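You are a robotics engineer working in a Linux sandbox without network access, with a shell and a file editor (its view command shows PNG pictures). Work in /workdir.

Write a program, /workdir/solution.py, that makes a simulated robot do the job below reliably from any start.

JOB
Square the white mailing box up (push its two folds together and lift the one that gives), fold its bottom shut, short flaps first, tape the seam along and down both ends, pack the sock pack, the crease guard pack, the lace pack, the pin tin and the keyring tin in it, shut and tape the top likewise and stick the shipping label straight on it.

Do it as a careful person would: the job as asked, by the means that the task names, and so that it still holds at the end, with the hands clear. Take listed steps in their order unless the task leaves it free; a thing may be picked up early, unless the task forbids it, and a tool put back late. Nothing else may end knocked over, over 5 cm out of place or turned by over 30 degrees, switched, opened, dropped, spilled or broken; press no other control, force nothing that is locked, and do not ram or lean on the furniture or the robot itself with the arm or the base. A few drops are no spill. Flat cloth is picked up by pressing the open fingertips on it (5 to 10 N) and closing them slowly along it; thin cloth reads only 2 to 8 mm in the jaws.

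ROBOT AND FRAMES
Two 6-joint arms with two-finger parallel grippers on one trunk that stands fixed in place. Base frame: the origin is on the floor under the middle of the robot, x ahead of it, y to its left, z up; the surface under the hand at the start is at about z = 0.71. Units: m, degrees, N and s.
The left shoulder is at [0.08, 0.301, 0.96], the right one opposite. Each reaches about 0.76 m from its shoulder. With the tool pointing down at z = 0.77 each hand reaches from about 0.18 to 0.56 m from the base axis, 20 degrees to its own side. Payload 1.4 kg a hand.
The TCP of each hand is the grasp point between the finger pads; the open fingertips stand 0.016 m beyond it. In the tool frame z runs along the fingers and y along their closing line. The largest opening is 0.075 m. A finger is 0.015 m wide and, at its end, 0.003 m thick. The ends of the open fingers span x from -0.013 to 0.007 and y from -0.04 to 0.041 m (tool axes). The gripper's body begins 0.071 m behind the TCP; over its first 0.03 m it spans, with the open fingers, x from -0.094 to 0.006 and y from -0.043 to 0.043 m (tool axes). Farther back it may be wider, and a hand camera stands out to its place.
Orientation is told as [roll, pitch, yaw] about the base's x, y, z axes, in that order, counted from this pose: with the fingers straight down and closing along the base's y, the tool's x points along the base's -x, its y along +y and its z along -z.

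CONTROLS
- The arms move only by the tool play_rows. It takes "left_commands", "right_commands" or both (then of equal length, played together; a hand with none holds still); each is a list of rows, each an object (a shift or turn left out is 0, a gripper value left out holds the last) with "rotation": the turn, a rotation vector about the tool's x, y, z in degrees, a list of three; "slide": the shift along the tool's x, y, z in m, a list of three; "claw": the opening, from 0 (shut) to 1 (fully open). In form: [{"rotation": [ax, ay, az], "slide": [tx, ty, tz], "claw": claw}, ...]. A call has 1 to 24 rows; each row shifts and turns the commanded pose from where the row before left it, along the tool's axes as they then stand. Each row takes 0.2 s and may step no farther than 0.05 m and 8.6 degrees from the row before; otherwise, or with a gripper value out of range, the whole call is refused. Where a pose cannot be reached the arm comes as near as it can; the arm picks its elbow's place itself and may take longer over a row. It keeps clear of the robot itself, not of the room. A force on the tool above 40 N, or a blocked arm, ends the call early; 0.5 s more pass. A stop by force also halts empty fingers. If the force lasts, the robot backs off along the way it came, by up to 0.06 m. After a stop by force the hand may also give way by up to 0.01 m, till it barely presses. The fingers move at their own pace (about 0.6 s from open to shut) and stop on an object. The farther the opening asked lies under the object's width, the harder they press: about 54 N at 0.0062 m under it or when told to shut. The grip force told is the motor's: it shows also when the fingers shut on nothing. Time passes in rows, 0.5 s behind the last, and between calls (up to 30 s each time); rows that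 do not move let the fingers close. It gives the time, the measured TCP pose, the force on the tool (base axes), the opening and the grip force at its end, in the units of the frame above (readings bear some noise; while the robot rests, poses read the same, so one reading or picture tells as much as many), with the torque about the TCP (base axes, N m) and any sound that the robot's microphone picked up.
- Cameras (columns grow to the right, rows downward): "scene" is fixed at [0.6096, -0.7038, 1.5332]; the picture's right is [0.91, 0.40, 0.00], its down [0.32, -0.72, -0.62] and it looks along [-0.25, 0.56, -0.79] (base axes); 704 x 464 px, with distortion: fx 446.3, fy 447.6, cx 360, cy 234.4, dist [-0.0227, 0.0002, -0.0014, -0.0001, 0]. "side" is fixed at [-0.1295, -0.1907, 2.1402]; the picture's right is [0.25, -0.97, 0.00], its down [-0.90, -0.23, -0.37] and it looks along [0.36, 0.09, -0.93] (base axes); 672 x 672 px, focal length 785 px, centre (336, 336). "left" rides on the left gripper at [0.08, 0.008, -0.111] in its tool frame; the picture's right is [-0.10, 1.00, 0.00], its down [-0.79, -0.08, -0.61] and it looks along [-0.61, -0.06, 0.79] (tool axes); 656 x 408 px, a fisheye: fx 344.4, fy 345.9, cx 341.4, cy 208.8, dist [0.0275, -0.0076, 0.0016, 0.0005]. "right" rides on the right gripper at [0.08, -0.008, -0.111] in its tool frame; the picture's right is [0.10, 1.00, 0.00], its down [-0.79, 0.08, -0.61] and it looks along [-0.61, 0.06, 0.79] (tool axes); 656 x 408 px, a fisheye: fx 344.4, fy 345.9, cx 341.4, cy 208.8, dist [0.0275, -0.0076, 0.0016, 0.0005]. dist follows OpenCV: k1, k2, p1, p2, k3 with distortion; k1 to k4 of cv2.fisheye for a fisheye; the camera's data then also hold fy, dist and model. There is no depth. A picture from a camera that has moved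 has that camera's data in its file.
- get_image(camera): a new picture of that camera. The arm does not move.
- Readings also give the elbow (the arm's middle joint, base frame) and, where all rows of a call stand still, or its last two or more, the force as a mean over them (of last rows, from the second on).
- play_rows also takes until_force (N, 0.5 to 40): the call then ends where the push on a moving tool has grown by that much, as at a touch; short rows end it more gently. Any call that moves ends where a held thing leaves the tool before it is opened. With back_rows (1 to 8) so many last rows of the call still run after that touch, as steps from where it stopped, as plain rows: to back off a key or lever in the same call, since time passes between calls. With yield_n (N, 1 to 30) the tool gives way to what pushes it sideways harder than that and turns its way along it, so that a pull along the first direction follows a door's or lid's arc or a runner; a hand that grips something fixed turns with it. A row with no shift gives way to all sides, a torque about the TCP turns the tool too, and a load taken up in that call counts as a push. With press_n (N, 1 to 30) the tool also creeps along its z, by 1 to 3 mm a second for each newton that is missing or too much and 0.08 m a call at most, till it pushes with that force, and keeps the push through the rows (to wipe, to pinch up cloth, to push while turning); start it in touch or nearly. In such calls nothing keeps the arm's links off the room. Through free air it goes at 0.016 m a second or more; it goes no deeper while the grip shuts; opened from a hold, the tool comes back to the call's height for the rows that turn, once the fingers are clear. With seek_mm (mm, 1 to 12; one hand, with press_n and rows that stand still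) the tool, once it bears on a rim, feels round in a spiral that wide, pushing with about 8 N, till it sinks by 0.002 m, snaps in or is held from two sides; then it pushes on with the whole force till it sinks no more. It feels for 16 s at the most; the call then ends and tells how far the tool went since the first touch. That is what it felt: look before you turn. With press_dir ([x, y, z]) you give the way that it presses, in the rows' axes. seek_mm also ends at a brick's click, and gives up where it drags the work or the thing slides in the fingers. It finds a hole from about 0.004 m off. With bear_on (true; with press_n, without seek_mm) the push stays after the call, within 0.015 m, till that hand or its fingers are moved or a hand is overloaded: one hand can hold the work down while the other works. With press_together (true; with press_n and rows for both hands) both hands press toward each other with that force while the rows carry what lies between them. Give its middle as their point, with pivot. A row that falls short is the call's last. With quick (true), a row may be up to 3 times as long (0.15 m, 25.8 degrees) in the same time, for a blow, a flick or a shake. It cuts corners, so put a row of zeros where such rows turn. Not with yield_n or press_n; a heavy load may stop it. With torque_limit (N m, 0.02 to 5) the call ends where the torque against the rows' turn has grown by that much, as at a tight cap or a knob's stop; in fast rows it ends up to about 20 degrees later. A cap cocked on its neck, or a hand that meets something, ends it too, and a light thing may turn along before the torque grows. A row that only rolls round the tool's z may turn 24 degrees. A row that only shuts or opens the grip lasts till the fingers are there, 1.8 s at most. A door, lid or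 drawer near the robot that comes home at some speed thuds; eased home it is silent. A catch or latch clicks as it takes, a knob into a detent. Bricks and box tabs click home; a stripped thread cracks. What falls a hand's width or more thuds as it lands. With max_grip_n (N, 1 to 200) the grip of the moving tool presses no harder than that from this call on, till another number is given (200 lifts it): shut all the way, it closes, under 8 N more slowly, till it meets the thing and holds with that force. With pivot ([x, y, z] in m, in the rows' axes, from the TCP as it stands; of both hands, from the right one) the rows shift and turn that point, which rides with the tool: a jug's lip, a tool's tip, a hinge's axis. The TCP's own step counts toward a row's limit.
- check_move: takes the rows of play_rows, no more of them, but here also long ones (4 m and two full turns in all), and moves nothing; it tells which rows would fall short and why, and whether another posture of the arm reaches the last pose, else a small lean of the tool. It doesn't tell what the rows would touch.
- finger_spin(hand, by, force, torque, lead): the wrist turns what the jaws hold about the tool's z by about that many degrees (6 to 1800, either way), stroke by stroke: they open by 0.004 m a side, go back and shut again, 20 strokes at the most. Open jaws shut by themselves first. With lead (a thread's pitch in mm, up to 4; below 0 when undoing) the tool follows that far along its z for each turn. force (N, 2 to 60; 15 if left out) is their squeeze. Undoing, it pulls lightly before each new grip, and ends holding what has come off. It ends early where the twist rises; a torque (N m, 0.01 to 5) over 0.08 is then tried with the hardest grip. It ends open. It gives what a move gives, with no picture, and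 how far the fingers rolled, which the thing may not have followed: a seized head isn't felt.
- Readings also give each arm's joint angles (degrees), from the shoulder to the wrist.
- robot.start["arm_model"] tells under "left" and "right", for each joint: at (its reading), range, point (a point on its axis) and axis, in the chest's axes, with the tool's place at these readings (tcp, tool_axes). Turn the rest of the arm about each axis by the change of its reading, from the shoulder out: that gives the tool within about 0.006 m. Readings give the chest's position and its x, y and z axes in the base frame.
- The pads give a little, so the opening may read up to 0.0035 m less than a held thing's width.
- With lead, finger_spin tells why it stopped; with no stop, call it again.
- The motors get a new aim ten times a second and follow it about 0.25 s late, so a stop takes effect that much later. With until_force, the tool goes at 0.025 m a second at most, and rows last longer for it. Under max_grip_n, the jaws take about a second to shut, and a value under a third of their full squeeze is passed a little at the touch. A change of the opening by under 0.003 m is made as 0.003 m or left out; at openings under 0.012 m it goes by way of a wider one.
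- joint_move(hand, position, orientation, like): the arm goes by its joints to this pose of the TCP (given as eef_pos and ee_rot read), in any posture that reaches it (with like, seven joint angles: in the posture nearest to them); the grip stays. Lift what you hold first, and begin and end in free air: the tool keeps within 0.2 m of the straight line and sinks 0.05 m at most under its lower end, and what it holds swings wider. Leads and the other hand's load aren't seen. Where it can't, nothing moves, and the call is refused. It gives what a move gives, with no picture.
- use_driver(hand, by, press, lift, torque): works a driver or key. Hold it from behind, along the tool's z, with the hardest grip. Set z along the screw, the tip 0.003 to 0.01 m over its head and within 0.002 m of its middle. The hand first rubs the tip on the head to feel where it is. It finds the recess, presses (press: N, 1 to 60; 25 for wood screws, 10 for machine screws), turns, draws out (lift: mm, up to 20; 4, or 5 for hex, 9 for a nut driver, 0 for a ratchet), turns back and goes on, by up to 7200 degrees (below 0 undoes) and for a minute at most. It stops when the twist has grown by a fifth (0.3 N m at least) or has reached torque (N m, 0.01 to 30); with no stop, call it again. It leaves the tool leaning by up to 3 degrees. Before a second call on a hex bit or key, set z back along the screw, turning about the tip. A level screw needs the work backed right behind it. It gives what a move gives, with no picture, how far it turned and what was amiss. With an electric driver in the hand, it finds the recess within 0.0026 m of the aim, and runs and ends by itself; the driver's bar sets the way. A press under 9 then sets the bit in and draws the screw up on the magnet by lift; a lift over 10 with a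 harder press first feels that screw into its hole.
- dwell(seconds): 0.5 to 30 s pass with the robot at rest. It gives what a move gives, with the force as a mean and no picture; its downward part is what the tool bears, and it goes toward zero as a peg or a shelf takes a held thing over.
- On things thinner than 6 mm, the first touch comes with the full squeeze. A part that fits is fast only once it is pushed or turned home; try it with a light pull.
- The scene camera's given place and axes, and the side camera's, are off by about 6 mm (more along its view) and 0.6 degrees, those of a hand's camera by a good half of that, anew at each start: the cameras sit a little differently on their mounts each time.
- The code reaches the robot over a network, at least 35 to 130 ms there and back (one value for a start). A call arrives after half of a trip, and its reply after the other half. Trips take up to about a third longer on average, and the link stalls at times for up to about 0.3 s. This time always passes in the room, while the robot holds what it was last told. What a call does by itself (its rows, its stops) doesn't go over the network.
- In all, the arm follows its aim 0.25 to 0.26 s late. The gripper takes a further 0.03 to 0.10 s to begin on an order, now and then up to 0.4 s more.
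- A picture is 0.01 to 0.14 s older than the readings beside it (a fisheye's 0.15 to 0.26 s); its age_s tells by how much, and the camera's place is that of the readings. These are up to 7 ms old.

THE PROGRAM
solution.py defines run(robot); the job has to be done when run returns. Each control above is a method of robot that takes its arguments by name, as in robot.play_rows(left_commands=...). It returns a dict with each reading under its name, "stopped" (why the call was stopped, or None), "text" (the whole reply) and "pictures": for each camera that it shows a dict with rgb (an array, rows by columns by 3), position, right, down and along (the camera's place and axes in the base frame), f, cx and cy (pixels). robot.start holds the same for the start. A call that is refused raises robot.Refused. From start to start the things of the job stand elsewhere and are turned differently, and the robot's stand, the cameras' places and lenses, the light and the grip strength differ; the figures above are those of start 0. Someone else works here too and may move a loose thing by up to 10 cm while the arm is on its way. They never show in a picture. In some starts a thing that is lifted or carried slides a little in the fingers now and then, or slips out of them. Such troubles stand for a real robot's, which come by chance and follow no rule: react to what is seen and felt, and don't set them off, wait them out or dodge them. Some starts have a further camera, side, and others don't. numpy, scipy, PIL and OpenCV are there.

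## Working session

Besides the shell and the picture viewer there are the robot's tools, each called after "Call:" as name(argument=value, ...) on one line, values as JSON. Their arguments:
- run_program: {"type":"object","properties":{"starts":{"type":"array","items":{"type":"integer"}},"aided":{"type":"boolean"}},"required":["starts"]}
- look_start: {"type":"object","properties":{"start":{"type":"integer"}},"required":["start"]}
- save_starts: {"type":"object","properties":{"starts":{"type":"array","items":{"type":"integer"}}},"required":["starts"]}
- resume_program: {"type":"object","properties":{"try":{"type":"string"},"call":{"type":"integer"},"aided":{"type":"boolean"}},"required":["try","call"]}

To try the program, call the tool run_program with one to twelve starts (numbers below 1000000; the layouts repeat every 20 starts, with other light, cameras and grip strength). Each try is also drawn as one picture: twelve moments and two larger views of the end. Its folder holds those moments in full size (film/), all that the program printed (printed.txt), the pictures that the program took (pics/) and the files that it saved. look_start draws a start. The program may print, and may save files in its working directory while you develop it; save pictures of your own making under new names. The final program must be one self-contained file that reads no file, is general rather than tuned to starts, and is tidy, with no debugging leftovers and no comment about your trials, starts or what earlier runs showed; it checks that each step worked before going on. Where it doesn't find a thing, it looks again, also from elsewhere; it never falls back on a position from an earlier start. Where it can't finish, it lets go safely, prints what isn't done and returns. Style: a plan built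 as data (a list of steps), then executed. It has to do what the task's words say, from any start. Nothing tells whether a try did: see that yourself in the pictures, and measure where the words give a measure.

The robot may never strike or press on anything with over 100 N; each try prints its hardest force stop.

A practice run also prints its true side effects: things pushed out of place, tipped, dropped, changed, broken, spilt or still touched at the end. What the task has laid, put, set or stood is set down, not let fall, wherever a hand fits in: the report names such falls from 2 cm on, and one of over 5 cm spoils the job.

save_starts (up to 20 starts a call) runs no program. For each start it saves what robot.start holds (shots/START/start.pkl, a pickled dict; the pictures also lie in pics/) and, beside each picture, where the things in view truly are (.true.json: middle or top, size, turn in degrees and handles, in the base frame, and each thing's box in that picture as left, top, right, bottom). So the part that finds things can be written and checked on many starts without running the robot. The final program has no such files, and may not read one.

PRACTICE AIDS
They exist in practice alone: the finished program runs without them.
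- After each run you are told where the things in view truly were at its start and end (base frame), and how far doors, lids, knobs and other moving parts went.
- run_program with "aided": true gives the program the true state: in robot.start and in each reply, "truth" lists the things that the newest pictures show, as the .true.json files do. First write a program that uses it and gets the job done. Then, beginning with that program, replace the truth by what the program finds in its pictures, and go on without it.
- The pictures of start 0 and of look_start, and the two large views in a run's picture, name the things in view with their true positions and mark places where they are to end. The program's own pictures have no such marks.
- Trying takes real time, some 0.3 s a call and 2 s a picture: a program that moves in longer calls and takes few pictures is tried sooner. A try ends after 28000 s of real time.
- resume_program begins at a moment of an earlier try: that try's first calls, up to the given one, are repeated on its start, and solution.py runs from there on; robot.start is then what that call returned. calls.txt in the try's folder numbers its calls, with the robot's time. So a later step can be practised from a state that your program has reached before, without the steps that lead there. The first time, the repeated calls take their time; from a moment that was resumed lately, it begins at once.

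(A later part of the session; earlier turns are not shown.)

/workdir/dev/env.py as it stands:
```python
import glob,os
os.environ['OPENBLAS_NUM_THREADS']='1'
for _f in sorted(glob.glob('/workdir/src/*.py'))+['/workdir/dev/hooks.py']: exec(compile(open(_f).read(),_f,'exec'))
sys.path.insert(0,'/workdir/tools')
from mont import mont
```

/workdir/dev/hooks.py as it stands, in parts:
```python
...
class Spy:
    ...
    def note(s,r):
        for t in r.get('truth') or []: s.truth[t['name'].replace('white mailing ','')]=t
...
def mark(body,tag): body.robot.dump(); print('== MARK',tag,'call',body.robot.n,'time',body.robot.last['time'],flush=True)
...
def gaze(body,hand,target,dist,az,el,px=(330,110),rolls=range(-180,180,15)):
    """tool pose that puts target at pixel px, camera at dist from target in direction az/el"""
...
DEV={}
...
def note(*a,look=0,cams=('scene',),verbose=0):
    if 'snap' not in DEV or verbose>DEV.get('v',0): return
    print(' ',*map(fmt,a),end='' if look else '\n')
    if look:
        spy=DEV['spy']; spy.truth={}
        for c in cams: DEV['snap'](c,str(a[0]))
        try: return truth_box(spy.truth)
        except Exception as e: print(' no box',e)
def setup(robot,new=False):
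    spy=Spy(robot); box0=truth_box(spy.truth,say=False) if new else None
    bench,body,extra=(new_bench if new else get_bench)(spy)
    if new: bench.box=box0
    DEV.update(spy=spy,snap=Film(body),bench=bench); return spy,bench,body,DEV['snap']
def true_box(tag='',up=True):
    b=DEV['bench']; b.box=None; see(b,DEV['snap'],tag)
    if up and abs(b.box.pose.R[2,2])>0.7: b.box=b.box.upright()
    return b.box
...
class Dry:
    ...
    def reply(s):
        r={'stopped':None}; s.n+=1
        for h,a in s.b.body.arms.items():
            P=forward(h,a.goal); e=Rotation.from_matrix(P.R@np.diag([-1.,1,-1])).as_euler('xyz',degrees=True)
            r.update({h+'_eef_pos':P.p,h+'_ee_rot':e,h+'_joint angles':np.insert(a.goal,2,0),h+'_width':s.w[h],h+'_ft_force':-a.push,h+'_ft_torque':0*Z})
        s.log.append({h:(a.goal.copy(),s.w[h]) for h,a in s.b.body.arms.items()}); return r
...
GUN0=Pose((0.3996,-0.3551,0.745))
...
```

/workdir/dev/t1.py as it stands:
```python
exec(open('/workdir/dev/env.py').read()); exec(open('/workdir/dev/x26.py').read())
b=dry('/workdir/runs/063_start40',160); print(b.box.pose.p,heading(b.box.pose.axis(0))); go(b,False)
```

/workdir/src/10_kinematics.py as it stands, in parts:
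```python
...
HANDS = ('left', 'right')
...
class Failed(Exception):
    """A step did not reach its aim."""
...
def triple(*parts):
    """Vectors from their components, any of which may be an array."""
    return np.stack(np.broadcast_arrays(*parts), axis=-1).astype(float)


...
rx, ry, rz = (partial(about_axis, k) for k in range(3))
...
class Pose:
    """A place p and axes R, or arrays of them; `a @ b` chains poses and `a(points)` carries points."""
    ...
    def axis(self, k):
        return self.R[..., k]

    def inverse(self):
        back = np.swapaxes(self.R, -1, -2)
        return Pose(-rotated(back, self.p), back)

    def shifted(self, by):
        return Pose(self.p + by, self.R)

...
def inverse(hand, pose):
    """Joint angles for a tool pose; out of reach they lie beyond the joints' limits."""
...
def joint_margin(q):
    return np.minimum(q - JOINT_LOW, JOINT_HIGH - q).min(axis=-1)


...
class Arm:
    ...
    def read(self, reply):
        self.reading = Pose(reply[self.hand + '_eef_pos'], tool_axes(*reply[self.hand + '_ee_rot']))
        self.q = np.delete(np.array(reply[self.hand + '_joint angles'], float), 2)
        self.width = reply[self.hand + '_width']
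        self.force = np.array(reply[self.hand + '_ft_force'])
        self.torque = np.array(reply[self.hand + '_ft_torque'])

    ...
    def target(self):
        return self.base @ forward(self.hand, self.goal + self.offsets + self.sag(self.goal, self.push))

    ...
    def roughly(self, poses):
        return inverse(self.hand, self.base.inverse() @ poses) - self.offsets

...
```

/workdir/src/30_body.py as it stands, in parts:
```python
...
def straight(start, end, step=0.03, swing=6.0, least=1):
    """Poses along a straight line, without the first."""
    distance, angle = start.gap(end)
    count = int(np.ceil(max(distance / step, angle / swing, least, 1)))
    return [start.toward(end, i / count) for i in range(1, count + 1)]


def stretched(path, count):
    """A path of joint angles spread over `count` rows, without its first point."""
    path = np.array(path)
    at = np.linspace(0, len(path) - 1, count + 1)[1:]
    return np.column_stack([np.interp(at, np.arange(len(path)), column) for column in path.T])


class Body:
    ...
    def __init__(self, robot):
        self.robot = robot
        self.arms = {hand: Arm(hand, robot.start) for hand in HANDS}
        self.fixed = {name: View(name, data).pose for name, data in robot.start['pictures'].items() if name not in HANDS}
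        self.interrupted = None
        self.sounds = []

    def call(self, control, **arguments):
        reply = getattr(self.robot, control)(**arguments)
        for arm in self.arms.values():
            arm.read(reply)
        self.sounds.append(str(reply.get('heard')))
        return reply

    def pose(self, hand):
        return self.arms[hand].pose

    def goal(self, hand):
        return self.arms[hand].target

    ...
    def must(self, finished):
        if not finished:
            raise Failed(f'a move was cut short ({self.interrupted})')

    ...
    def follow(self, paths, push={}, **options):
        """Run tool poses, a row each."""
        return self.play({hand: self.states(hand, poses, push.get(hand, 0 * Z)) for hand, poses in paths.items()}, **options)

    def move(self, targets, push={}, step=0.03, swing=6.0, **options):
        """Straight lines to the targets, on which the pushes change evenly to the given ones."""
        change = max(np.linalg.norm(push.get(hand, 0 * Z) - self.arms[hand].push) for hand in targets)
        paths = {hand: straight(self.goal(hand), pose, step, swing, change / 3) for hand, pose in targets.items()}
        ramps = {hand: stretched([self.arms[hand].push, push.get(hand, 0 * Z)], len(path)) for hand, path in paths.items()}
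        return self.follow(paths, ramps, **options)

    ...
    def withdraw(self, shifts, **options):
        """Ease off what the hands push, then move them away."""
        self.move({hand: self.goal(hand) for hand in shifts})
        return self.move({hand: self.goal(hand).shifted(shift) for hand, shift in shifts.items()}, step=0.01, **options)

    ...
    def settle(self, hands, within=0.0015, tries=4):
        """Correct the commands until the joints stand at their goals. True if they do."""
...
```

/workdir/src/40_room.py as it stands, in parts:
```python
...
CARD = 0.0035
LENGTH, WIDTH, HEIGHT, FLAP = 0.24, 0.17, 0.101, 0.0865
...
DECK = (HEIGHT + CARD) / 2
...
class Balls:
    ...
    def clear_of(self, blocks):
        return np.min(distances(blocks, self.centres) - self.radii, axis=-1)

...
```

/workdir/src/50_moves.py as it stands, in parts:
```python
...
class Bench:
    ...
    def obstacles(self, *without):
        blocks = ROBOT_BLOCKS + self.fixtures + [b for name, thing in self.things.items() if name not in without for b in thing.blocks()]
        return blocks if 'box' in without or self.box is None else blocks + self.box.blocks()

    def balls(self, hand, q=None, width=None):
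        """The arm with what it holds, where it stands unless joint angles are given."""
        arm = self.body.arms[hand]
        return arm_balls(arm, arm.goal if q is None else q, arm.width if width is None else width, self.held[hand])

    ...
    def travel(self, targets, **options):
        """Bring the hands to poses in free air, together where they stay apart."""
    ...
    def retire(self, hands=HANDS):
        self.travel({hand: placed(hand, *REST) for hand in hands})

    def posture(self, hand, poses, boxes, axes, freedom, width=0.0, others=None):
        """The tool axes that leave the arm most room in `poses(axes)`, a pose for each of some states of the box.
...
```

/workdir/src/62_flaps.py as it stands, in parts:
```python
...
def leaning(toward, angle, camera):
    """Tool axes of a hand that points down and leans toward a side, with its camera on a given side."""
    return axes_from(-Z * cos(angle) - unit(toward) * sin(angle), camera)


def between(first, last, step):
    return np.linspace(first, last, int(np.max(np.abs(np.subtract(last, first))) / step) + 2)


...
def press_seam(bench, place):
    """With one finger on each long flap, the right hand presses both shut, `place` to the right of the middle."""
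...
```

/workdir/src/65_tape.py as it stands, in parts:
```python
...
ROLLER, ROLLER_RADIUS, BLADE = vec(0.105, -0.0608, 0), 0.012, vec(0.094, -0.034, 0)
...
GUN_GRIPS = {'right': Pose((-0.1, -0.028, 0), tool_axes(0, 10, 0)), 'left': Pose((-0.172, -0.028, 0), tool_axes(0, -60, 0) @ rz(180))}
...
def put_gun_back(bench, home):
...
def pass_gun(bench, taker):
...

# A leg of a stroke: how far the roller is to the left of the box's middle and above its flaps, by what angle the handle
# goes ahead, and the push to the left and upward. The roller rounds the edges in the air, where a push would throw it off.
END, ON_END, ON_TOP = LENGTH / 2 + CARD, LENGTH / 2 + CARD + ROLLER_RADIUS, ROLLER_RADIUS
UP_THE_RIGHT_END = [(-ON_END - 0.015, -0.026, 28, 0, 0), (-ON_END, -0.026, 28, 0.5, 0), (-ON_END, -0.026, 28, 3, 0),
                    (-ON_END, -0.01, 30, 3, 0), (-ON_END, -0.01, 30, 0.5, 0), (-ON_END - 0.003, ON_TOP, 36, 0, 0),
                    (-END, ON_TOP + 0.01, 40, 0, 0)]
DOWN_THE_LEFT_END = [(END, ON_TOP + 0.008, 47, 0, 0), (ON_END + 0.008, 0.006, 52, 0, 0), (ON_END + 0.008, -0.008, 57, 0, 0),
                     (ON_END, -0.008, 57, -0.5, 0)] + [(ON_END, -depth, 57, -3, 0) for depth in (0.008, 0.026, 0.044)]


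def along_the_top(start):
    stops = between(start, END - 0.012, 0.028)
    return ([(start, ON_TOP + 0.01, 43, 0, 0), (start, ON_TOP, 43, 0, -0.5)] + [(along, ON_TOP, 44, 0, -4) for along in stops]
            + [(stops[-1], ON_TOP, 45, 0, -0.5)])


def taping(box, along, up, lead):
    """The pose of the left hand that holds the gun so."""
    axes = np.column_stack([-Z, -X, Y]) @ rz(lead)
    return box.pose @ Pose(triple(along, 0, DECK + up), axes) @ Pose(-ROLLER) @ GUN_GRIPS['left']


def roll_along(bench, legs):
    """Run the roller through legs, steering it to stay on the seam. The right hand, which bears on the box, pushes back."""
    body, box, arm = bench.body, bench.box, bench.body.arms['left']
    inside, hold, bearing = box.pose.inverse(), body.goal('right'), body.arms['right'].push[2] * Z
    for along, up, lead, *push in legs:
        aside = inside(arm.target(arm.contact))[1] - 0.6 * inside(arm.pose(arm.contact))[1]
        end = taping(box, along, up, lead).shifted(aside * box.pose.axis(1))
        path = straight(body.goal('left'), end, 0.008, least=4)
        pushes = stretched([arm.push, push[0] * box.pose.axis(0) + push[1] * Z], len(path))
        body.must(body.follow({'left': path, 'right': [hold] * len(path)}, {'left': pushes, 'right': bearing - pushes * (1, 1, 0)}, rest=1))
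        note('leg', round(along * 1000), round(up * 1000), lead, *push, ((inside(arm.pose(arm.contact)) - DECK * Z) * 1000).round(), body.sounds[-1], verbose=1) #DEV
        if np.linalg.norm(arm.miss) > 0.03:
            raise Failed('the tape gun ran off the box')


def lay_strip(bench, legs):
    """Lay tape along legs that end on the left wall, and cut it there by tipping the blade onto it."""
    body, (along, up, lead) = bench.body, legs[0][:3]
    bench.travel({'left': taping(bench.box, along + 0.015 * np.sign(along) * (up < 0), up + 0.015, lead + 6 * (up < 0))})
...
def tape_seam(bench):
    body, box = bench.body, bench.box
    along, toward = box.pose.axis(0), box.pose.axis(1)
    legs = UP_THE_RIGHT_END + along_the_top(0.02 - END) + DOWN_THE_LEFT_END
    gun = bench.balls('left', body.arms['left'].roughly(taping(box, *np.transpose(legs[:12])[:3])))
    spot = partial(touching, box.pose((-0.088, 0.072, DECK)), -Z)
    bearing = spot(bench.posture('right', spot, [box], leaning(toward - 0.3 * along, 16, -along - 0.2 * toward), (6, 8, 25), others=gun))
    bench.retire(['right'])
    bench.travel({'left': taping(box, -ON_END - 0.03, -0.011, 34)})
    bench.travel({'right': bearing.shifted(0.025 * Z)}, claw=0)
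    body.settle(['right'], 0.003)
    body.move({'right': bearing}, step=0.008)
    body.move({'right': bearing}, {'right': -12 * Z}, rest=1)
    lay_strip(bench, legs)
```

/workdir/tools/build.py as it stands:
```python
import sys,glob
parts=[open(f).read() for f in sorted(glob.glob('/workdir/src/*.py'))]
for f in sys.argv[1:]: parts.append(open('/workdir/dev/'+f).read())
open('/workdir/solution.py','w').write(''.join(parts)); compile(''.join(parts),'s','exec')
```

View /workdir/view/a.png

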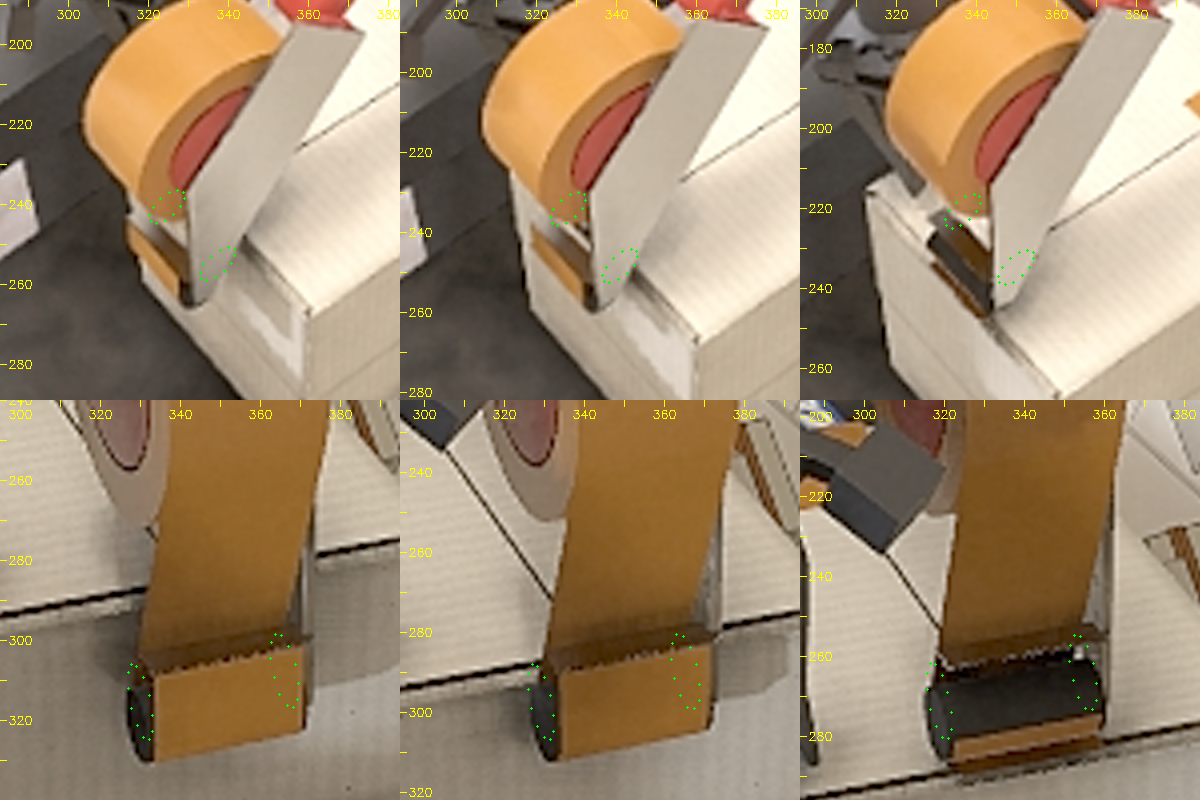

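```bash
cd /workdir; grep -n get_image runs/067_start40/calls.txt | sed -n '12,40p' | cut -d: -f2 | tr '\n' ';'; python3 - <<'E'
s=open('src/65_tape.py').read()
i=s.index('UP_THE_RIGHT_END = ['); j=s.index('DOWN_THE_LEFT_END = ')
s=s[:i]+s[j:]
s=s.replace('''def along_the_top(start):''','''def up_the_right_end(lead):
    return [(-ON_END - 0.015, -0.03, lead, 0, 0), (-ON_END, -0.03, lead, 0.5, 0), (-ON_END, -0.03, lead, 2.5, 0),
            (-ON_END, -0.016, lead, 2.5, 0), (-ON_END, -0.003, lead + 3, 1.2, 0), (-END - 0.007, 0.01, lead + 8, 0.5, 0),
            (0.004 - END, ON_TOP + 0.007, 38, 0, 0)]


def along_the_top(start):''')
s=s.replace('''    legs = UP_THE_RIGHT_END + along_the_top(0.02 - END) + DOWN_THE_LEFT_END
''','''    reach = lambda legs: joint_margin(body.arms['left'].roughly(taping(box, *np.transpose(legs)[:3]))).min()
    start = next((legs for legs in map(up_the_right_end, range(16, 32)) if reach(legs) > 5), up_the_right_end(32))
    legs = start + along_the_top(0.02 - END) + DOWN_THE_LEFT_END
''').replace("bench.travel({'left': taping(box, -ON_END - 0.03, -0.011, 34)})","bench.travel({'left': taping(box, -ON_END - 0.03, -0.015, legs[0][2] + 6)})")
open('src/65_tape.py','w').write(s)
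E
cat > dev/x26.py <<'E'
def go(bench,live=True):
    body=bench.body; DEV['v']=1
    tape_seam(bench); bench.retire(['right']); note('taped',look=1,cams=C)
    if live: mark(body,'taped')
    DEV['v']=0
    pass_gun(bench,'right'); put_gun_back(bench,GUN0); bench.retire(); note('done',look=1,cams=C)
    if live: mark(body,'done')
def run(robot):
    spy,bench,body,snap=setup(robot); true_box('start'); go(bench)
E
python3 dev/t1.py;  python3 tools/build.py hooks.py x26.py
```

```text
20 35.0 s get_image;22 39.2 s get_image;23 39.4 s get_image;25 44.1 s get_image;26 44.2 s get_image;28 48.6 s get_image;29 48.8 s get_image;31 53.5 s get_image;32 53.7 s get_image;54 93.5 s get_image;65 108.2 s get_image;71 133.4 s get_image;72 133.6 s get_image;83 155.5 s get_image;85 158.5 s get_image;87 161.4 s get_image;89 164.5 s get_image;92 167.3 s get_image;93 167.5 s get_image;96 174.6 s get_image;97 174.7 s get_image;104 188.1 s get_image;105 188.2 s get_image;109 204.1 s get_image;110 204.2 s get_image;126 232.6 s get_image;130 246.1 s get_image;131 246.2 s get_image;140 263.6 s get_image;[ 0.338 -0.03   0.846] 87.01661104318696
  posture right [ -5.   7. -16.] 0.9004 
  taped | t 85 jr 1 roomr 45 apart 12 jl 4 rooml 66
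  meet [  0.595   0.071   1.215 -72.59   25.388 120.216] 1.043 
  offered | t 99 jl 18 rooml 88 apart 35 jr 18 roomr 66
  handle right 0 
  done | t 127 jr 12 roomr 2 apart 3 jl 12 rooml 171
```

```bash
cd /workdir; awk '$2>355 && $2<385' runs/067_start40/calls.txt | tr '\n' ';'
```

```text
190 355.7 s play_rows;191 357.3 s play_rows;192 358.9 s play_rows;193 361.0 s play_rows;194 362.6 s play_rows;195 364.2 s play_rows;196 364.4 s get_image;197 364.5 s get_image;198 364.6 s get_image;199 364.8 s get_image;200 368.4 s play_rows;201 375.6 s play_rows;202 376.6 s play_rows;203 381.6 s play_rows;204 384.6 s play_rows;
```

Call:
resume_program(try="067_start40", call=195, aided=true)

```text
start 40: the program ran to its end; ended at 513 s after 78 calls; force stops 0; side effects: none; picture: runs/068_start40/film.png
truly, at the start (base frame, m): white mailing box middle [0.335, 0.035, 0.712], turned -90.0 degrees; sock pack middle [0.445, 0.37, 0.735], turned -90.0 degrees; white mailing box inside top [0.29, 0.035, 0.798], turned -90.0 degrees; crease guard pack middle [0.35, 0.375, 0.733], turned -90.0 degrees; lace pack middle [0.26, 0.38, 0.729], turned -90.0 degrees; pin tin middle [0.405, 0.25, 0.729], turned -90.0 degrees; keyring tin middle [0.29, 0.255, 0.727], turned -90.0 degrees; shipping label middle [0.37, -0.512, 0.791], turned -90.0 degrees; white mailing box front bottom flap middle [0.241, 0.035, 0.712], turned to 0.0 degrees (shut 90.0, open 0.0); white mailing box left bottom flap middle [0.245, 0.07, 0.719], turned to 0.0 degrees (shut 90.0, open 0.0); white mailing box left wall middle [0.335, 0.07, 0.719], turned to 2.0 degrees (shut 90.0, open 0.0); white mailing box back bottom flap middle [0.241, -0.135, 0.722], turned to 0.0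 degrees (shut 90.0, open 0.0); white mailing box back wall middle [0.335, -0.135, 0.722], turned to 178.0 degrees (shut 90.0, open 0.0); white mailing box right bottom flap middle [0.245, -0.17, 0.715], turned to -0.0 degrees (shut 90.0, open 0.0); white mailing box right wall middle [0.335, -0.17, 0.715], turned to 2.0 degrees (shut 90.0, open 0.0); white mailing box front top flap middle [0.429, 0.035, 0.712], turned to 0.0 degrees (shut 90.0, open 0.0)
truly, at the end (base frame, m): white mailing box middle [0.252, -0.025, 0.846], turned -93.0 degrees; sock pack middle [0.445, 0.37, 0.735], turned -90.0 degrees; white mailing box inside top [0.339, -0.03, 0.891], turned -93.0 degrees; crease guard pack middle [0.35, 0.375, 0.733], turned -90.0 degrees; lace pack middle [0.26, 0.38, 0.729], turned -90.0 degrees; pin tin middle [0.405, 0.25, 0.729], turned -90.0 degrees; keyring tin middle [0.29, 0.255, 0.727], turned -90.0 degrees; shipping label middle [0.37, -0.512, 0.791], turned -90.0 degrees; label feeder middle [0.396, -0.512, 0.753], turned -90.0 degrees; red tape gun middle [0.377, -0.367, 0.745], turned 0.0 degrees; tan work board middle [0.365, -0.44, 0.713], turned -90.0 degrees; prize board middle [0.35, 0.325, 0.713], turned -90.0 degrees; white mailing box right wall middle [0.333, -0.151, 0.846], turned to 89.9 degrees (shut 90.0, open 0.0); red t-shirt middle [0.474, 0.629, 0.75], its own corners (two of the hem, then the upper outer ends) [[0.555, 0.584, 0.716], [0.387, 0.559, 0.726], [0.41, 0.616, 0.715], [0.51, 0.629, 0.715]], the middle of its top edge [0.387, 0.689, 0.72], 19% lying open; white mailing box right bottom flap middle [0.335, -0.108, 0.893], turned to 90.8 degrees (shut 90.0, open 0.0); white mailing box right top flap middle [0.333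, -0.151, 0.757], turned to -0.0 degrees (shut 90.0, open 0.0)
truly, parts that move: white mailing box front bottom flap turns from 90 (shut) to 0 (open) degrees: 0 at the start, 0 to 90.3 on the way, 90.3 at the end; white mailing box left bottom flap turns from 90 (shut) to 0 (open) degrees: 0 at the start, 0 to 91.1 on the way, 91 at the end; white mailing box left wall turns from 90 (shut) to 0 (open) degrees: 2 at the start, 2 to 90 on the way, 89.9 at the end; white mailing box back bottom flap turns from 90 (shut) to 0 (open) degrees: 0 at the start, 0 to 90.3 on the way, 90.3 at the end; white mailing box back wall turns from 90 (shut) to 0 (open) degrees: 178 at the start, 90 to 178 on the way, 90.1 at the end; white mailing box right bottom flap turns from 90 (shut) to 0 (open) degrees: -0 at the start, -0 to 91 on the way, 90.8 at the end; white mailing box right wall turns from 90 (shut) to 0 (open) degrees: 2 at the start, 2 to 90 on the way, 89.9 at the end; white mailing box front top flap turns from 90 (shut) to 0 (open) degrees: 0 at the start, -0.1 to 0.7 on the way, -0.1 at the end
== RESUMED 206
  start   box [ 0.338 -0.03   0.846] u [ 0.05  1.   -0.  ] w [ 0. -0. -1.] yaw 87.1 corner 90.1 fit mm 0.6/8 B:91,91,90,90 T:0,-0,0,0
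  posture right [ -6.   6. -14.] 0.9007
  leg -136 -30 25 0.5 0 [-137.    7.  -35.] None
  leg -136 -30 25 2.5 0 [-136.    6.  -30.] None
  leg -136 -16 25 2.5 0 [-134.    3.  -17.] None
  leg -136 -3 28 1.2 0 [-134.   -2.  -11.] None
  leg -130 10 33 0.5 0 [-130.   -1.    6.] None
  leg -120 19 38 0 0 [-118.    1.   14.] None
  leg -104 22 43 0 0 [-101.   -2.   16.] None
  leg -104 12 43 0 -0.5 [-105.   -5.   14.] rip
  leg -104 12 44 0 -4 [-107.   -4.   15.] None
  leg -77 12 44 0 -4 [-83.   4.  15.] rip
  leg -50 12 44 0 -4 [-58.   4.  15.] rip
  leg -23 12 44 0 -4 [-33.   3.  15.] rip
  leg 4 12 44 0 -4 [-5.  2. 15.] rip
  leg 31 12 44 0 -4 [20.  1. 16.] rip
  leg 58 12 44 0 -4 [47.  1. 16.] rip
  leg 85 12 44 0 -4 [73. -0. 16.] rip
  leg 112 12 44 0 -4 [99.  0. 16.] rip
  leg 112 12 45 0 -0.5 [106.  -2.  14.] None
  leg 124 20 47 0 0 [125.  -1.  14.] None
  leg 144 6 52 0 0 [142.   1.   2.] None
  leg 144 -8 57 0 0 [145.  -3. -13.] None
  leg 136 -8 57 -0.5 0 [141.  -6. -15.] None
  leg 136 -8 57 -3 0 [142.  -3. -18.] None
  leg 136 -26 57 -3 0 [141.   0. -35.] rip
  leg 136 -44 57 -3 0 [142.   0. -51.] None
  leg 136 -46 49 -2.5 0 [141.  -4. -52.] rip
  !! 247 444.3 play_rows {'heard': 'snap'} None
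  leg 136 -46 42 -2.5 0 [141.  -5. -50.] snap
  leg 136 -46 42 0 0 [138.  -2. -49.] None
  leg 166 -40 40 0 0 [159.  13. -39.] None
  taped   box [ 0.339 -0.03   0.846] u [ 0.05  1.   -0.  ] w [ 0. -0. -1.] yaw 87.1 corner 90.1 fit mm 0.6/6 B:91,91,90,90 T:0,0,0,0
== MARK taped call 254 time 454.9
  meet [  0.457  -0.074   1.199 -96.157  25.557 102.309] 1.043
  offered   box [ 0.339 -0.03   0.846] u [ 0.05  1.   -0.  ] w [ 0. -0. -1.] yaw 87.1 corner 90.1 fit mm 0.6/7 B:91,91,90,90 T:0,0,0,0
  handle right 0.0219
  done   box [ 0.339 -0.029  0.846] u [ 0.05  1.   -0.  ] w [ 0. -0. -1.] yaw 87.2 corner 90.1 fit mm 0.7/4 B:0,91,0,0 T:0,-0,0,0
== MARK done call 284 time 512.9
```

```bash
cd /workdir; W=110 tools/p | head -14; tools/m; G=0.8 tools/z 2 side 180 150 480 420 1.6 1 2
```

```text
# /workdir/runs/068_start40
== RESUMED 206
  start   box [ 0.338 -0.03   0.846] u [ 0.05  1.   -0.  ] w [ 0. -0. -1.] yaw 87.1 corner 90.1 fit mm 0.6/8 B
  posture right [ -6.   6. -14.] 0.9007
  leg -136 -30 25 0.5 0 [-137.    7.  -35.] None
  leg -136 -30 25 2.5 0 [-136.    6.  -30.] None
  leg -136 -16 25 2.5 0 [-134.    3.  -17.] None
  leg -136 -3 28 1.2 0 [-134.   -2.  -11.] None
  leg -130 10 33 0.5 0 [-130.   -1.    6.] None
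  leg -120 19 38 0 0 [-118.    1.   14.] None
  leg -104 22 43 0 0 [-101.   -2.   16.] None
  leg -104 12 43 0 -0.5 [-105.   -5.   14.] rip
  leg -104 12 44 0 -4 [-107.   -4.   15.] None
  leg -77 12 44 0 -4 [-83.   4.  15.] rip
068_start40 taped=241 done=271
2
```

View /workdir/view/a.png

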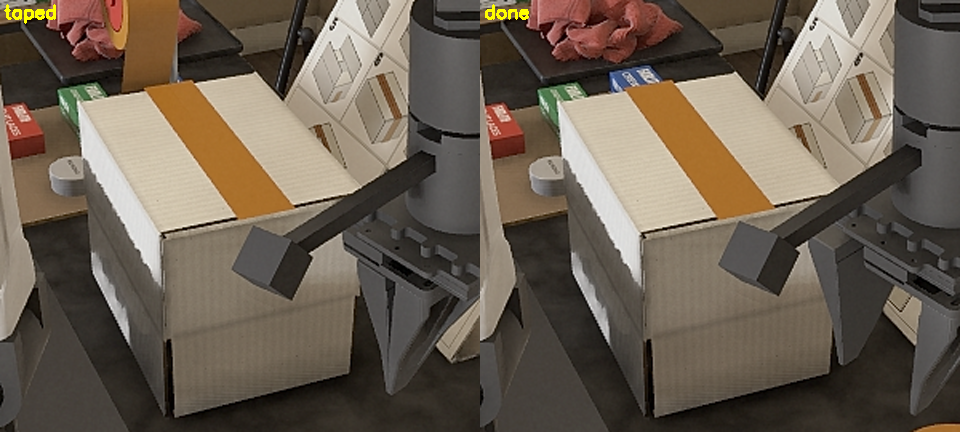

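```bash
cd /workdir; awk '$2>380 && $2<410' runs/068_start40/calls.txt | tr '\n' ';'; cat > dev/x27.py <<'E'
def run(robot):
    spy,bench,body,snap=setup(robot); DEV['v']=1; box=bench.box
    for f in (3.5,4.5,5.5,7):
        roll_along(bench,[(-ON_END,-.016,25,f,0)])
    note('forced',look=1,cams=C)
    roll_along(bench,[(-ON_END,-.008,25,6,0)]); note('up',look=1,cams=C); mark(body,'up')
    roll_along(bench,[(-ON_END,-.008,25,.5,0),(-ON_END,.012,30,0,0),(-END,.024,38,0,0),(.02-END,.022,43,0,0),(.02-END,.012,43,0,-.5),(.02-END,.012,43,0,-4),(.05-END,.012,43,0,-4)]); note('top',look=1,cams=C)
E
python3 tools/build.py hooks.py x27.py
```

```text
201 383.7 s play_rows;202 385.2 s play_rows;203 386.2 s play_rows;204 387.7 s play_rows;205 389.4 s play_rows;206 394.6 s play_rows;207 395.9 s play_rows;208 396.9 s play_rows;209 398.1 s play_rows;210 399.8 s play_rows;211 401.4 s play_rows;212 403.0 s play_rows;213 404.7 s play_rows;214 406.3 s play_rows;215 408.2 s play_rows;
```

Call:
resume_program(try="068_start40", call=212, aided=true)

```text
start 40: the program crashed; ended at 410 s after 4 calls; force stops 0; side effects: tape gun is still touched; prize carton is still touched; prize carton front bottom is still touched; prize carton front top is still touched; picture: runs/069_start40/film.png
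truly, at the start (base frame, m): white mailing box middle [0.335, 0.035, 0.712], turned -90.0 degrees; sock pack middle [0.445, 0.37, 0.735], turned -90.0 degrees; white mailing box inside top [0.29, 0.035, 0.798], turned -90.0 degrees; crease guard pack middle [0.35, 0.375, 0.733], turned -90.0 degrees; lace pack middle [0.26, 0.38, 0.729], turned -90.0 degrees; pin tin middle [0.405, 0.25, 0.729], turned -90.0 degrees; keyring tin middle [0.29, 0.255, 0.727], turned -90.0 degrees; shipping label middle [0.37, -0.512, 0.791], turned -90.0 degrees; white mailing box front bottom flap middle [0.241, 0.035, 0.712], turned to 0.0 degrees (shut 90.0, open 0.0); white mailing box left bottom flap middle [0.245, 0.07, 0.719], turned to 0.0 degrees (shut 90.0, open 0.0); white mailing box left wall middle [0.335, 0.07, 0.719], turned to 2.0 degrees (shut 90.0, open 0.0); white mailing box back bottom flap middle [0.241, -0.135, 0.722], turned to 0.0 degrees (shut 90.0, open 0.0); white mailing box back wall middle [0.335, -0.135, 0.722], turned to 178.0 degrees (shut 90.0, open 0.0); white mailing box right bottom flap middle [0.245, -0.17, 0.715], turned to -0.0 degrees (shut 90.0, open 0.0); white mailing box right wall middle [0.335, -0.17, 0.715], turned to 2.0 degrees (shut 90.0, open 0.0); white mailing box front top flap middle [0.429, 0.035, 0.712], turned to 0.0 degrees (shut 90.0, open 0.0)
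truly, at the end (base frame, m): white mailing box middle [0.209, -0.043, 0.852], turned -67.0 degrees; sock pack middle [0.445, 0.37, 0.735], turned -90.0 degrees; white mailing box inside top [0.29, -0.011, 0.897], turned -67.0 degrees; crease guard pack middle [0.35, 0.375, 0.733], turned -90.0 degrees; lace pack middle [0.26, 0.38, 0.729], turned -90.0 degrees; pin tin middle [0.405, 0.25, 0.729], turned -90.0 degrees; keyring tin middle [0.29, 0.255, 0.727], turned -90.0 degrees; shipping label middle [0.37, -0.512, 0.791], turned -90.0 degrees; white mailing box right bottom flap middle [0.321, -0.083, 0.894], turned to 90.8 degrees (shut 90.0, open 0.0); white mailing box front bottom flap middle [0.25, -0.028, 0.903], turned to 90.3 degrees (shut 90.0, open 0.0); white mailing box right wall middle [0.337, -0.12, 0.846], turned to 89.9 degrees (shut 90.0, open 0.0); red tape gun middle [0.376, -0.122, 1.016], turned -80.0 degrees; white mailing box back bottom flap middle [0.33, 0.006, 0.903], turned to 90.3 degrees (shut 90.0, open 0.0); white mailing box right top flap middle [0.335, -0.116, 0.756], turned to -0.0 degrees (shut 90.0, open 0.0); white mailing box front top flap middle [0.205, -0.039, 0.759], turned to -3.3 degrees (shut 90.0, open 0.0); white mailing box left bottom flap middle [0.259, 0.061, 0.903], turned to 91.0 degrees (shut 90.0, open 0.0)
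truly, parts that move: white mailing box front bottom flap turns from 90 (shut) to 0 (open) degrees: 0 at the start, 0 to 90.3 on the way, 90.3 at the end; white mailing box left bottom flap turns from 90 (shut) to 0 (open) degrees: 0 at the start, 0 to 91 on the way, 91 at the end; white mailing box left wall turns from 90 (shut) to 0 (open) degrees: 2 at the start, 2 to 89.9 on the way, 89.9 at the end; white mailing box back bottom flap turns from 90 (shut) to 0 (open) degrees: 0 at the start, 0 to 90.3 on the way, 90.3 at the end; white mailing box back wall turns from 90 (shut) to 0 (open) degrees: 178 at the start, 90.1 to 178 on the way, 90.1 at the end; white mailing box right bottom flap turns from 90 (shut) to 0 (open) degrees: -0 at the start, -0 to 90.9 on the way, 90.8 at the end; white mailing box right wall turns from 90 (shut) to 0 (open) degrees: 2 at the start, 2 to 89.9 on the way, 89.9 at the end; white mailing box front top flap turns from 90 (shut) to 0 (open) degrees: 0 at the start, -3.3 to 0.7 on the way, -3.3 at the end
== RESUMED 223
  leg -136 -16 25 3.5 0 [-134.    2.  -17.] None
  leg -136 -16 25 4.5 0 [-134.    0.  -21.] rip
  leg -136 -16 25 5.5 0 [-135.    0.  -15.] None
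  leg -136 -16 25 7 0 [-97. -48. -26.] None
Traceback (most recent call last):
  File "solution.py", line 1651, in run
    roll_along(bench,[(-ON_END,-.016,25,f,0)])
    ~~~~~~~~~~^^^^^^^^^^^^^^^^^^^^^^^^^^^^^^^^
  File "solution.py", line 1393, in roll_along
    raise Failed('the tape gun ran off the box')
<run_path>.Failed: the tape gun ran off the box
```

```bash
cd /workdir; G=0.8 tools/z 3 side 260 190 440 370 2.2
```

```text
Traceback (most recent call last):
  File "/workdir/tools/z", line 5, in <module>
    a=sys.argv; V=[v for v in pload(d+'/views.pkl') if v.name==a[2]]; x0,y0,x1,y1=map(int,a[3:7]); s=float(a[7]); ims=[]
                              ~~~~~^^^^^^^^^^^^^^^^
  File "/workdir/dev/hooks.py", line 14, in pload
    with open(f,'rb') as h: return _U(h).load()
         ~~~~^^^^^^^^
FileNotFoundError: [Errno 2] No such file or directory: '/workdir/runs/069_start40/views.pkl'
```

View /workdir/view/a.png

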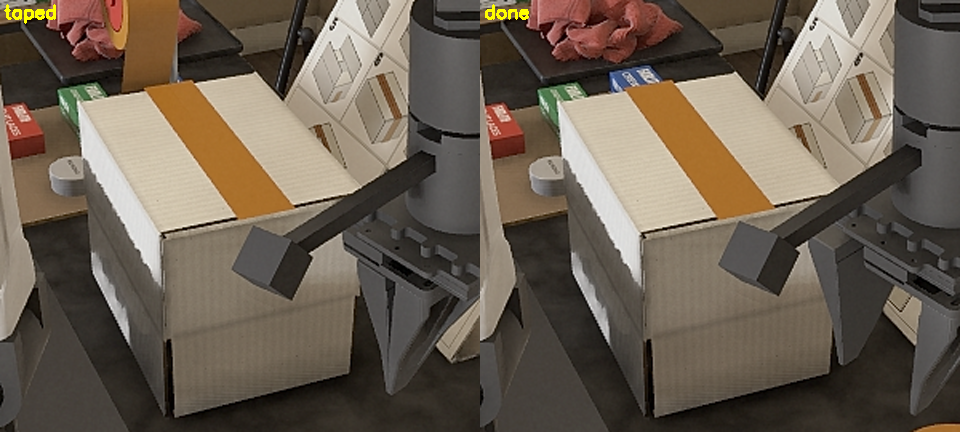

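```bash
cd /workdir
python3 - <<'E'
s=open('src/65_tape.py').read()
i=s.index('# A leg of a stroke')
s=s[:i]+'''# A leg of a stroke: how far the roller is to the left of the box's middle and above its flaps, by what angle the handle
# goes ahead, and the push to the left and upward. The roller rounds the edges in the air, where a push would throw it off.
END, ON_END, ON_TOP = LENGTH / 2 + CARD, LENGTH / 2 + CARD + ROLLER_RADIUS, ROLLER_RADIUS
DOWN_THE_LEFT_END = [(END, ON_TOP + 0.008, 47, 0, 0), (ON_END + 0.008, 0.006, 52, 0, 0), (ON_END + 0.008, -0.008, 57, 0, 0),
                     (ON_END, -0.008, 57, -0.5, 0)] + [(ON_END, -depth, 57, -4.8, 0) for depth in (0.008, 0.026, 0.044)]
CUTTING = [(ON_END, -0.046, lead, -3.5, 0) for lead in (49, 42, 36, 31)]


def along_the_top(start):
    stops = between(start, END - 0.012, 0.028)
    return ([(start, ON_TOP + 0.01, 43, 0, 0), (start, ON_TOP, 43, 0, -0.5)] + [(along, ON_TOP, 44, 0, -5) for along in stops]
            + [(stops[-1], ON_TOP, 45, 0, -0.5)])


def taping(box, along, up, lead):
    """The pose of the left hand that holds the gun so."""
    axes = np.column_stack([-Z, -X, Y]) @ rz(lead)
    return box.pose @ Pose(triple(along, 0, DECK + up), axes) @ Pose(-ROLLER) @ GUN_GRIPS['left']


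def roll_along(bench, legs, until=None):
    """Run the roller through legs, or till a sound is heard, and steer it along the seam. Gives the leg with that sound.

    The right hand, which bears on the box, pushes back."""
    body, box, arm = bench.body, bench.box, bench.body.arms['left']
    inside, hold, bearing = box.pose.inverse(), body.goal('right'), body.arms['right'].push[2] * Z
    for leg in legs:
        aside = inside(arm.target(arm.contact))[1] - 0.6 * inside(arm.pose(arm.contact))[1]
        path = straight(body.goal('left'), taping(box, *leg[:3]).shifted(aside * box.pose.axis(1)), 0.008, least=4)
        pushes = stretched([arm.push, leg[3] * box.pose.axis(0) + leg[4] * Z], len(path))
        body.must(body.follow({'left': path, 'right': [hold] * len(path)}, {'left': pushes, 'right': bearing - pushes * (1, 1, 0)}, rest=1))
        note('leg', *(np.array(leg) * (1000, 1000, 1, 1, 1)).round(1), ((inside(arm.pose(arm.contact)) - DECK * Z) * 1000).round(), body.heard, verbose=1) #DEV
        if np.linalg.norm(arm.miss) > 0.03:
            raise Failed('the tape gun ran off the box')
        if until and until in body.heard:
            return leg


def finish_strip(bench, start):
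    """Lay tape on the top and down the left end, and cut it there by tipping the blade onto it."""
    roll_along(bench, along_the_top(start) + DOWN_THE_LEFT_END)
    cut = roll_along(bench, CUTTING, until='snap')
    roll_along(bench, [(*(cut or CUTTING[-1])[:3], 0, 0), (ON_END + 0.03, -0.04, 40, 0, 0)])
    bench.body.withdraw({'right': 0.04 * Z})
    if not cut:
        raise Failed('the tape was not cut')


def tack_seam(bench):
    """A short strip keeps the flaps shut, so that the right hand can leave the seam to the gun."""
    press_seam(bench, 0.065)
    bench.travel({'left': taping(bench.box, 0.08, ON_TOP + 0.025, 43)})
    bench.body.settle(['left'], 0.003)
    finish_strip(bench, 0.08)


def tape_seam(bench):
    """One strip from down the right end to down the left one. Only a steep gun gets its roller onto the right end."""
    body, box = bench.body, bench.box
    along, toward = box.pose.axis(0), box.pose.axis(1)
    lead = next((a for a in range(16, 30) if joint_margin(body.arms['left'].roughly(taping(box, -ON_END - 0.015, -0.02, a))) > 5), 30)
    depth = np.interp(lead, (20, 30), (0.028, 0.015))
    onto = [(-ON_END, rise - depth, lead, push, 0) for rise, push in ((0, 0.5), (0, 3.5), (0.002, 4.5), (0.005, 5.2), (0.008, 5.8), (0.011, 6.4))]
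    over = [(-ON_END, -0.005, lead + 3, 0.5, 0), (-ON_END - 0.002, ON_TOP, lead + 9, 0, 0), (-END, ON_TOP + 0.009, 39, 0, 0)]
    gun = bench.balls('left', body.arms['left'].roughly(taping(box, *np.transpose(onto[:1] + over + along_the_top(-0.1)[:6])[:3])))
    spot = partial(touching, box.pose((-0.084, 0.072, DECK)), -Z)
    bearing = spot(bench.posture('right', spot, [box], leaning(toward - 0.3 * along, 16, -along - 0.2 * toward), (6, 8, 25), others=gun))
    bench.retire(['right'])
    bench.travel({'left': taping(box, -ON_END - 0.03, -0.015, lead + 6)})
    bench.travel({'right': bearing.shifted(0.025 * Z)}, claw=0)
    body.move({'left': taping(box, -ON_END - 0.012, -depth, lead)}, step=0.01)
    body.settle(HANDS, 0.003)
    body.move({'right': bearing}, step=0.008)
    body.move({'right': bearing}, {'right': -17 * Z}, rest=1)
    stuck = roll_along(bench, onto, until='rip')
    if not stuck:
        raise Failed('the tape did not stick to the right end')
    roll_along(bench, [(-ON_END, -0.005, lead + 3, stuck[3], 0)] + over)
    finish_strip(bench, 0.02 - END)
'''
open('src/65_tape.py','w').write(s)
s=open('src/30_body.py').read()
s=s.replace("        self.sounds = []\n","        self.heard = ''\n").replace("        self.sounds.append(str(reply.get('heard')))\n","        self.heard = str(reply.get('heard'))\n")
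open('src/30_body.py','w').write(s)
s=open('dev/hooks.py').read()
s=s.replace("r={'stopped':None}; s.n+=1","r={'stopped':None,'heard':'rip snap'}; s.n+=1")
s+='''
def peek(bench,snap,tag):
    body=bench.body; box=bench.box
    m,P,ro=max((gaze(body,'left',box.pose((0.124,0,0.02)),d,az,el,px=(150,200)) for d in (.3,.36) for az in (80,100,120) for el in (25,40)),key=lambda t:min(t[0],10)+100*min(0.03,bench.balls('left',body.arms['left'].roughly(t[1])).clear_of(bench.obstacles()))*10)
    bench.travel({'left':P},rest=3); snap('left',tag)
'''
open('dev/hooks.py','w').write(s)
s=open('dev/x26.py').read()
s=s.replace("if live: mark(body,'taped')","if live: peek(bench,DEV['snap'],'wall'); mark(body,'taped')")
open('dev/x26.py','w').write(s)
E
python3 dev/t1.py;  python3 tools/build.py hooks.py x26.py
```

```text
[ 0.338 -0.03   0.846] 87.01661104318696
  posture right [ -4.   4. -14.] 0.9294 
  taped | t 76 jr 8 roomr 36 apart 5 jl 4 rooml 67
  meet [  0.595   0.071   1.215 -72.59   25.388 120.216] 1.043 
  offered | t 91 jl 18 rooml 88 apart 35 jr 18 roomr 66
  handle right 0 
  done | t 118 jr 12 roomr 2 apart 3 jl 12 rooml 171
```

Call:
resume_program(try="067_start40", call=195, aided=true)

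```text
start 40: the program ran to its end; ended at 520 s after 80 calls; force stops 0; side effects: none; picture: runs/070_start40/film.png
truly, at the start (base frame, m): white mailing box middle [0.335, 0.035, 0.712], turned -90.0 degrees; sock pack middle [0.445, 0.37, 0.735], turned -90.0 degrees; white mailing box inside top [0.29, 0.035, 0.798], turned -90.0 degrees; crease guard pack middle [0.35, 0.375, 0.733], turned -90.0 degrees; lace pack middle [0.26, 0.38, 0.729], turned -90.0 degrees; pin tin middle [0.405, 0.25, 0.729], turned -90.0 degrees; keyring tin middle [0.29, 0.255, 0.727], turned -90.0 degrees; shipping label middle [0.37, -0.512, 0.791], turned -90.0 degrees; white mailing box front bottom flap middle [0.241, 0.035, 0.712], turned to 0.0 degrees (shut 90.0, open 0.0); white mailing box left bottom flap middle [0.245, 0.07, 0.719], turned to 0.0 degrees (shut 90.0, open 0.0); white mailing box left wall middle [0.335, 0.07, 0.719], turned to 2.0 degrees (shut 90.0, open 0.0); white mailing box back bottom flap middle [0.241, -0.135, 0.722], turned to 0.0 degrees (shut 90.0, open 0.0); white mailing box back wall middle [0.335, -0.135, 0.722], turned to 178.0 degrees (shut 90.0, open 0.0); white mailing box right bottom flap middle [0.245, -0.17, 0.715], turned to -0.0 degrees (shut 90.0, open 0.0); white mailing box right wall middle [0.335, -0.17, 0.715], turned to 2.0 degrees (shut 90.0, open 0.0); white mailing box front top flap middle [0.429, 0.035, 0.712], turned to 0.0 degrees (shut 90.0, open 0.0)
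truly, at the end (base frame, m): white mailing box middle [0.252, -0.025, 0.846], turned -93.0 degrees; sock pack middle [0.445, 0.37, 0.735], turned -90.0 degrees; white mailing box inside top [0.338, -0.03, 0.891], turned -93.0 degrees; crease guard pack middle [0.35, 0.375, 0.733], turned -90.0 degrees; lace pack middle [0.26, 0.38, 0.729], turned -90.0 degrees; pin tin middle [0.405, 0.25, 0.729], turned -90.0 degrees; keyring tin middle [0.29, 0.255, 0.727], turned -90.0 degrees; shipping label middle [0.37, -0.512, 0.791], turned -90.0 degrees; label feeder middle [0.396, -0.512, 0.753], turned -90.0 degrees; red tape gun middle [0.373, -0.366, 0.745], turned 0.0 degrees; tan work board middle [0.365, -0.44, 0.713], turned -90.0 degrees; prize board middle [0.35, 0.325, 0.713], turned -90.0 degrees; white mailing box right wall middle [0.332, -0.151, 0.846], turned to 89.8 degrees (shut 90.0, open 0.0); white mailing box right bottom flap middle [0.334, -0.108, 0.893], turned to 90.9 degrees (shut 90.0, open 0.0); red t-shirt middle [0.474, 0.629, 0.75], its own corners (two of the hem, then the upper outer ends) [[0.555, 0.584, 0.716], [0.387, 0.559, 0.726], [0.41, 0.616, 0.715], [0.51, 0.629, 0.715]], the middle of its top edge [0.387, 0.689, 0.72], 19% lying open; white mailing box right top flap middle [0.332, -0.151, 0.757], turned to -0.0 degrees (shut 90.0, open 0.0)
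truly, parts that move: white mailing box front bottom flap turns from 90 (shut) to 0 (open) degrees: 0 at the start, 0 to 90.3 on the way, 90.3 at the end; white mailing box left bottom flap turns from 90 (shut) to 0 (open) degrees: 0 at the start, 0 to 91 on the way, 91 at the end; white mailing box left wall turns from 90 (shut) to 0 (open) degrees: 2 at the start, 2 to 89.9 on the way, 89.8 at the end; white mailing box back bottom flap turns from 90 (shut) to 0 (open) degrees: 0 at the start, 0 to 90.3 on the way, 90.3 at the end; white mailing box back wall turns from 90 (shut) to 0 (open) degrees: 178 at the start, 90.1 to 178 on the way, 90.2 at the end; white mailing box right bottom flap turns from 90 (shut) to 0 (open) degrees: -0 at the start, -0 to 90.9 on the way, 90.9 at the end; white mailing box right wall turns from 90 (shut) to 0 (open) degrees: 2 at the start, 2 to 89.9 on the way, 89.8 at the end; white mailing box front top flap turns from 90 (shut) to 0 (open) degrees: 0 at the start, 0 to 0.7 on the way, 0.3 at the end
== RESUMED 206
  start   box [ 0.338 -0.03   0.846] u [ 0.05  1.   -0.  ] w [ 0. -0. -1.] yaw 87.1 corner 90.1 fit mm 0.6/8 B:91,91,90,90 T:0,-0,0,0
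  posture right [ -4.   4. -13.] 0.93
  leg -135.5 -21.5 25 0.5 0 [-135.    1.  -26.] None
  leg -135.5 -21.5 25 3.5 0 [-136.    0.  -26.] None
  leg -135.5 -19.5 25 4.5 0 [-135.    2.  -19.] rip
  leg -135.5 -5 28 4.5 0 [-134.   -2.  -12.] rip
  leg -135.5 -5 28 0.5 0 [-130.    1.  -14.] None
  leg -137.5 12 34 0 0 [-136.    3.    6.] None
  leg -123.5 21 39 0 0 [-122.    0.   18.] None
  leg -103.5 22 43 0 0 [-101.   -0.   17.] None
  leg -103.5 12 43 0 -0.5 [-104.   -2.   14.] None
  leg -103.5 12 44 0 -5 [-105.   -2.   14.] rip
  leg -76.6 12 44 0 -5 [-81.   3.  14.] rip
  leg -49.7 12 44 0 -5 [-53.   3.  14.] rip
  leg -22.9 12 44 0 -5 [-28.   3.  14.] rip
  leg 4 12 44 0 -5 [-2.  3. 14.] rip
  leg 30.9 12 44 0 -5 [24.  1. 15.] rip
  leg 57.8 12 44 0 -5 [51.  1. 15.] rip
  leg 84.6 12 44 0 -5 [77.  1. 15.] rip
  leg 111.5 12 44 0 -5 [104.   0.  15.] rip
  leg 111.5 12 45 0 -0.5 [108.  -0.  13.] None
  leg 123.5 20 47 0 0 [128.  -0.  13.] None
  leg 143.5 6 52 0 0 [148.  -1.  -1.] None
  leg 143.5 -8 57 0 0 [147.   1. -16.] None
  leg 135.5 -8 57 -0.5 0 [142.  -4. -16.] None
  leg 135.5 -8 57 -4.8 0 [144.  -4. -18.] rip
  leg 135.5 -26 57 -4.8 0 [141.   4. -36.] rip
  leg 135.5 -44 57 -4.8 0 [141.   4. -51.] rip
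  leg 135.5 -46 49 -3.5 0 [140.  -6. -49.] None
  leg 135.5 -46 42 -3.5 0 [140.  -6. -49.] None
  !! 247 441.0 play_rows {'heard': 'snap'} None
  leg 135.5 -46 36 -3.5 0 [142.  -7. -46.] snap
  leg 135.5 -46 36 0 0 [138.   1. -44.] None
  leg 165.5 -40 40 0 0 [168.  13. -46.] None
  taped   box [ 0.338 -0.03   0.846] u [ 0.05  1.   -0.  ] w [ 0. -0. -1.] yaw 87.0 corner 90.2 fit mm 0.6/6 B:91,91,90,0 T:0,0,0,0
== MARK taped call 257 time 461.0
  meet [  0.457  -0.074   1.199 -96.157  25.557 102.309] 1.043
  offered   box [ 0.338 -0.03   0.846] u [ 0.05  1.   -0.  ] w [ 0. -0. -1.] yaw 87.0 corner 90.2 fit mm 0.5/8 B:91,91,90,90 T:0,0,0,0
  handle right 0.0219
  done   box [ 0.338 -0.03   0.847] u [ 0.05  1.   -0.  ] w [ 0. -0. -1.] yaw 87.0 corner 90.2 fit mm 0.7/4 B:0,91,0,0 T:0,-0,0,0
== MARK done call 286 time 519.6
```

```bash
cd /workdir; W=110 tools/p | head -12; tools/m; G=0.8 tools/v 3 0.9 3 4 -2
```

```text
# /workdir/runs/070_start40
== RESUMED 206
  start   box [ 0.338 -0.03   0.846] u [ 0.05  1.   -0.  ] w [ 0. -0. -1.] yaw 87.1 corner 90.1 fit mm 0.6/8 B
  posture right [ -4.   4. -13.] 0.93
  leg -135.5 -21.5 25 0.5 0 [-135.    1.  -26.] None
  leg -135.5 -21.5 25 3.5 0 [-136.    0.  -26.] None
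  leg -135.5 -19.5 25 4.5 0 [-135.    2.  -19.] rip
  leg -135.5 -5 28 4.5 0 [-134.   -2.  -12.] rip
  leg -135.5 -5 28 0.5 0 [-130.    1.  -14.] None
  leg -137.5 12 34 0 0 [-136.    3.    6.] None
  leg -123.5 21 39 0 0 [-122.    0.   18.] None
  leg -103.5 22 43 0 0 [-101.   -0.   17.] None
070_start40 taped=245 done=273
10
```

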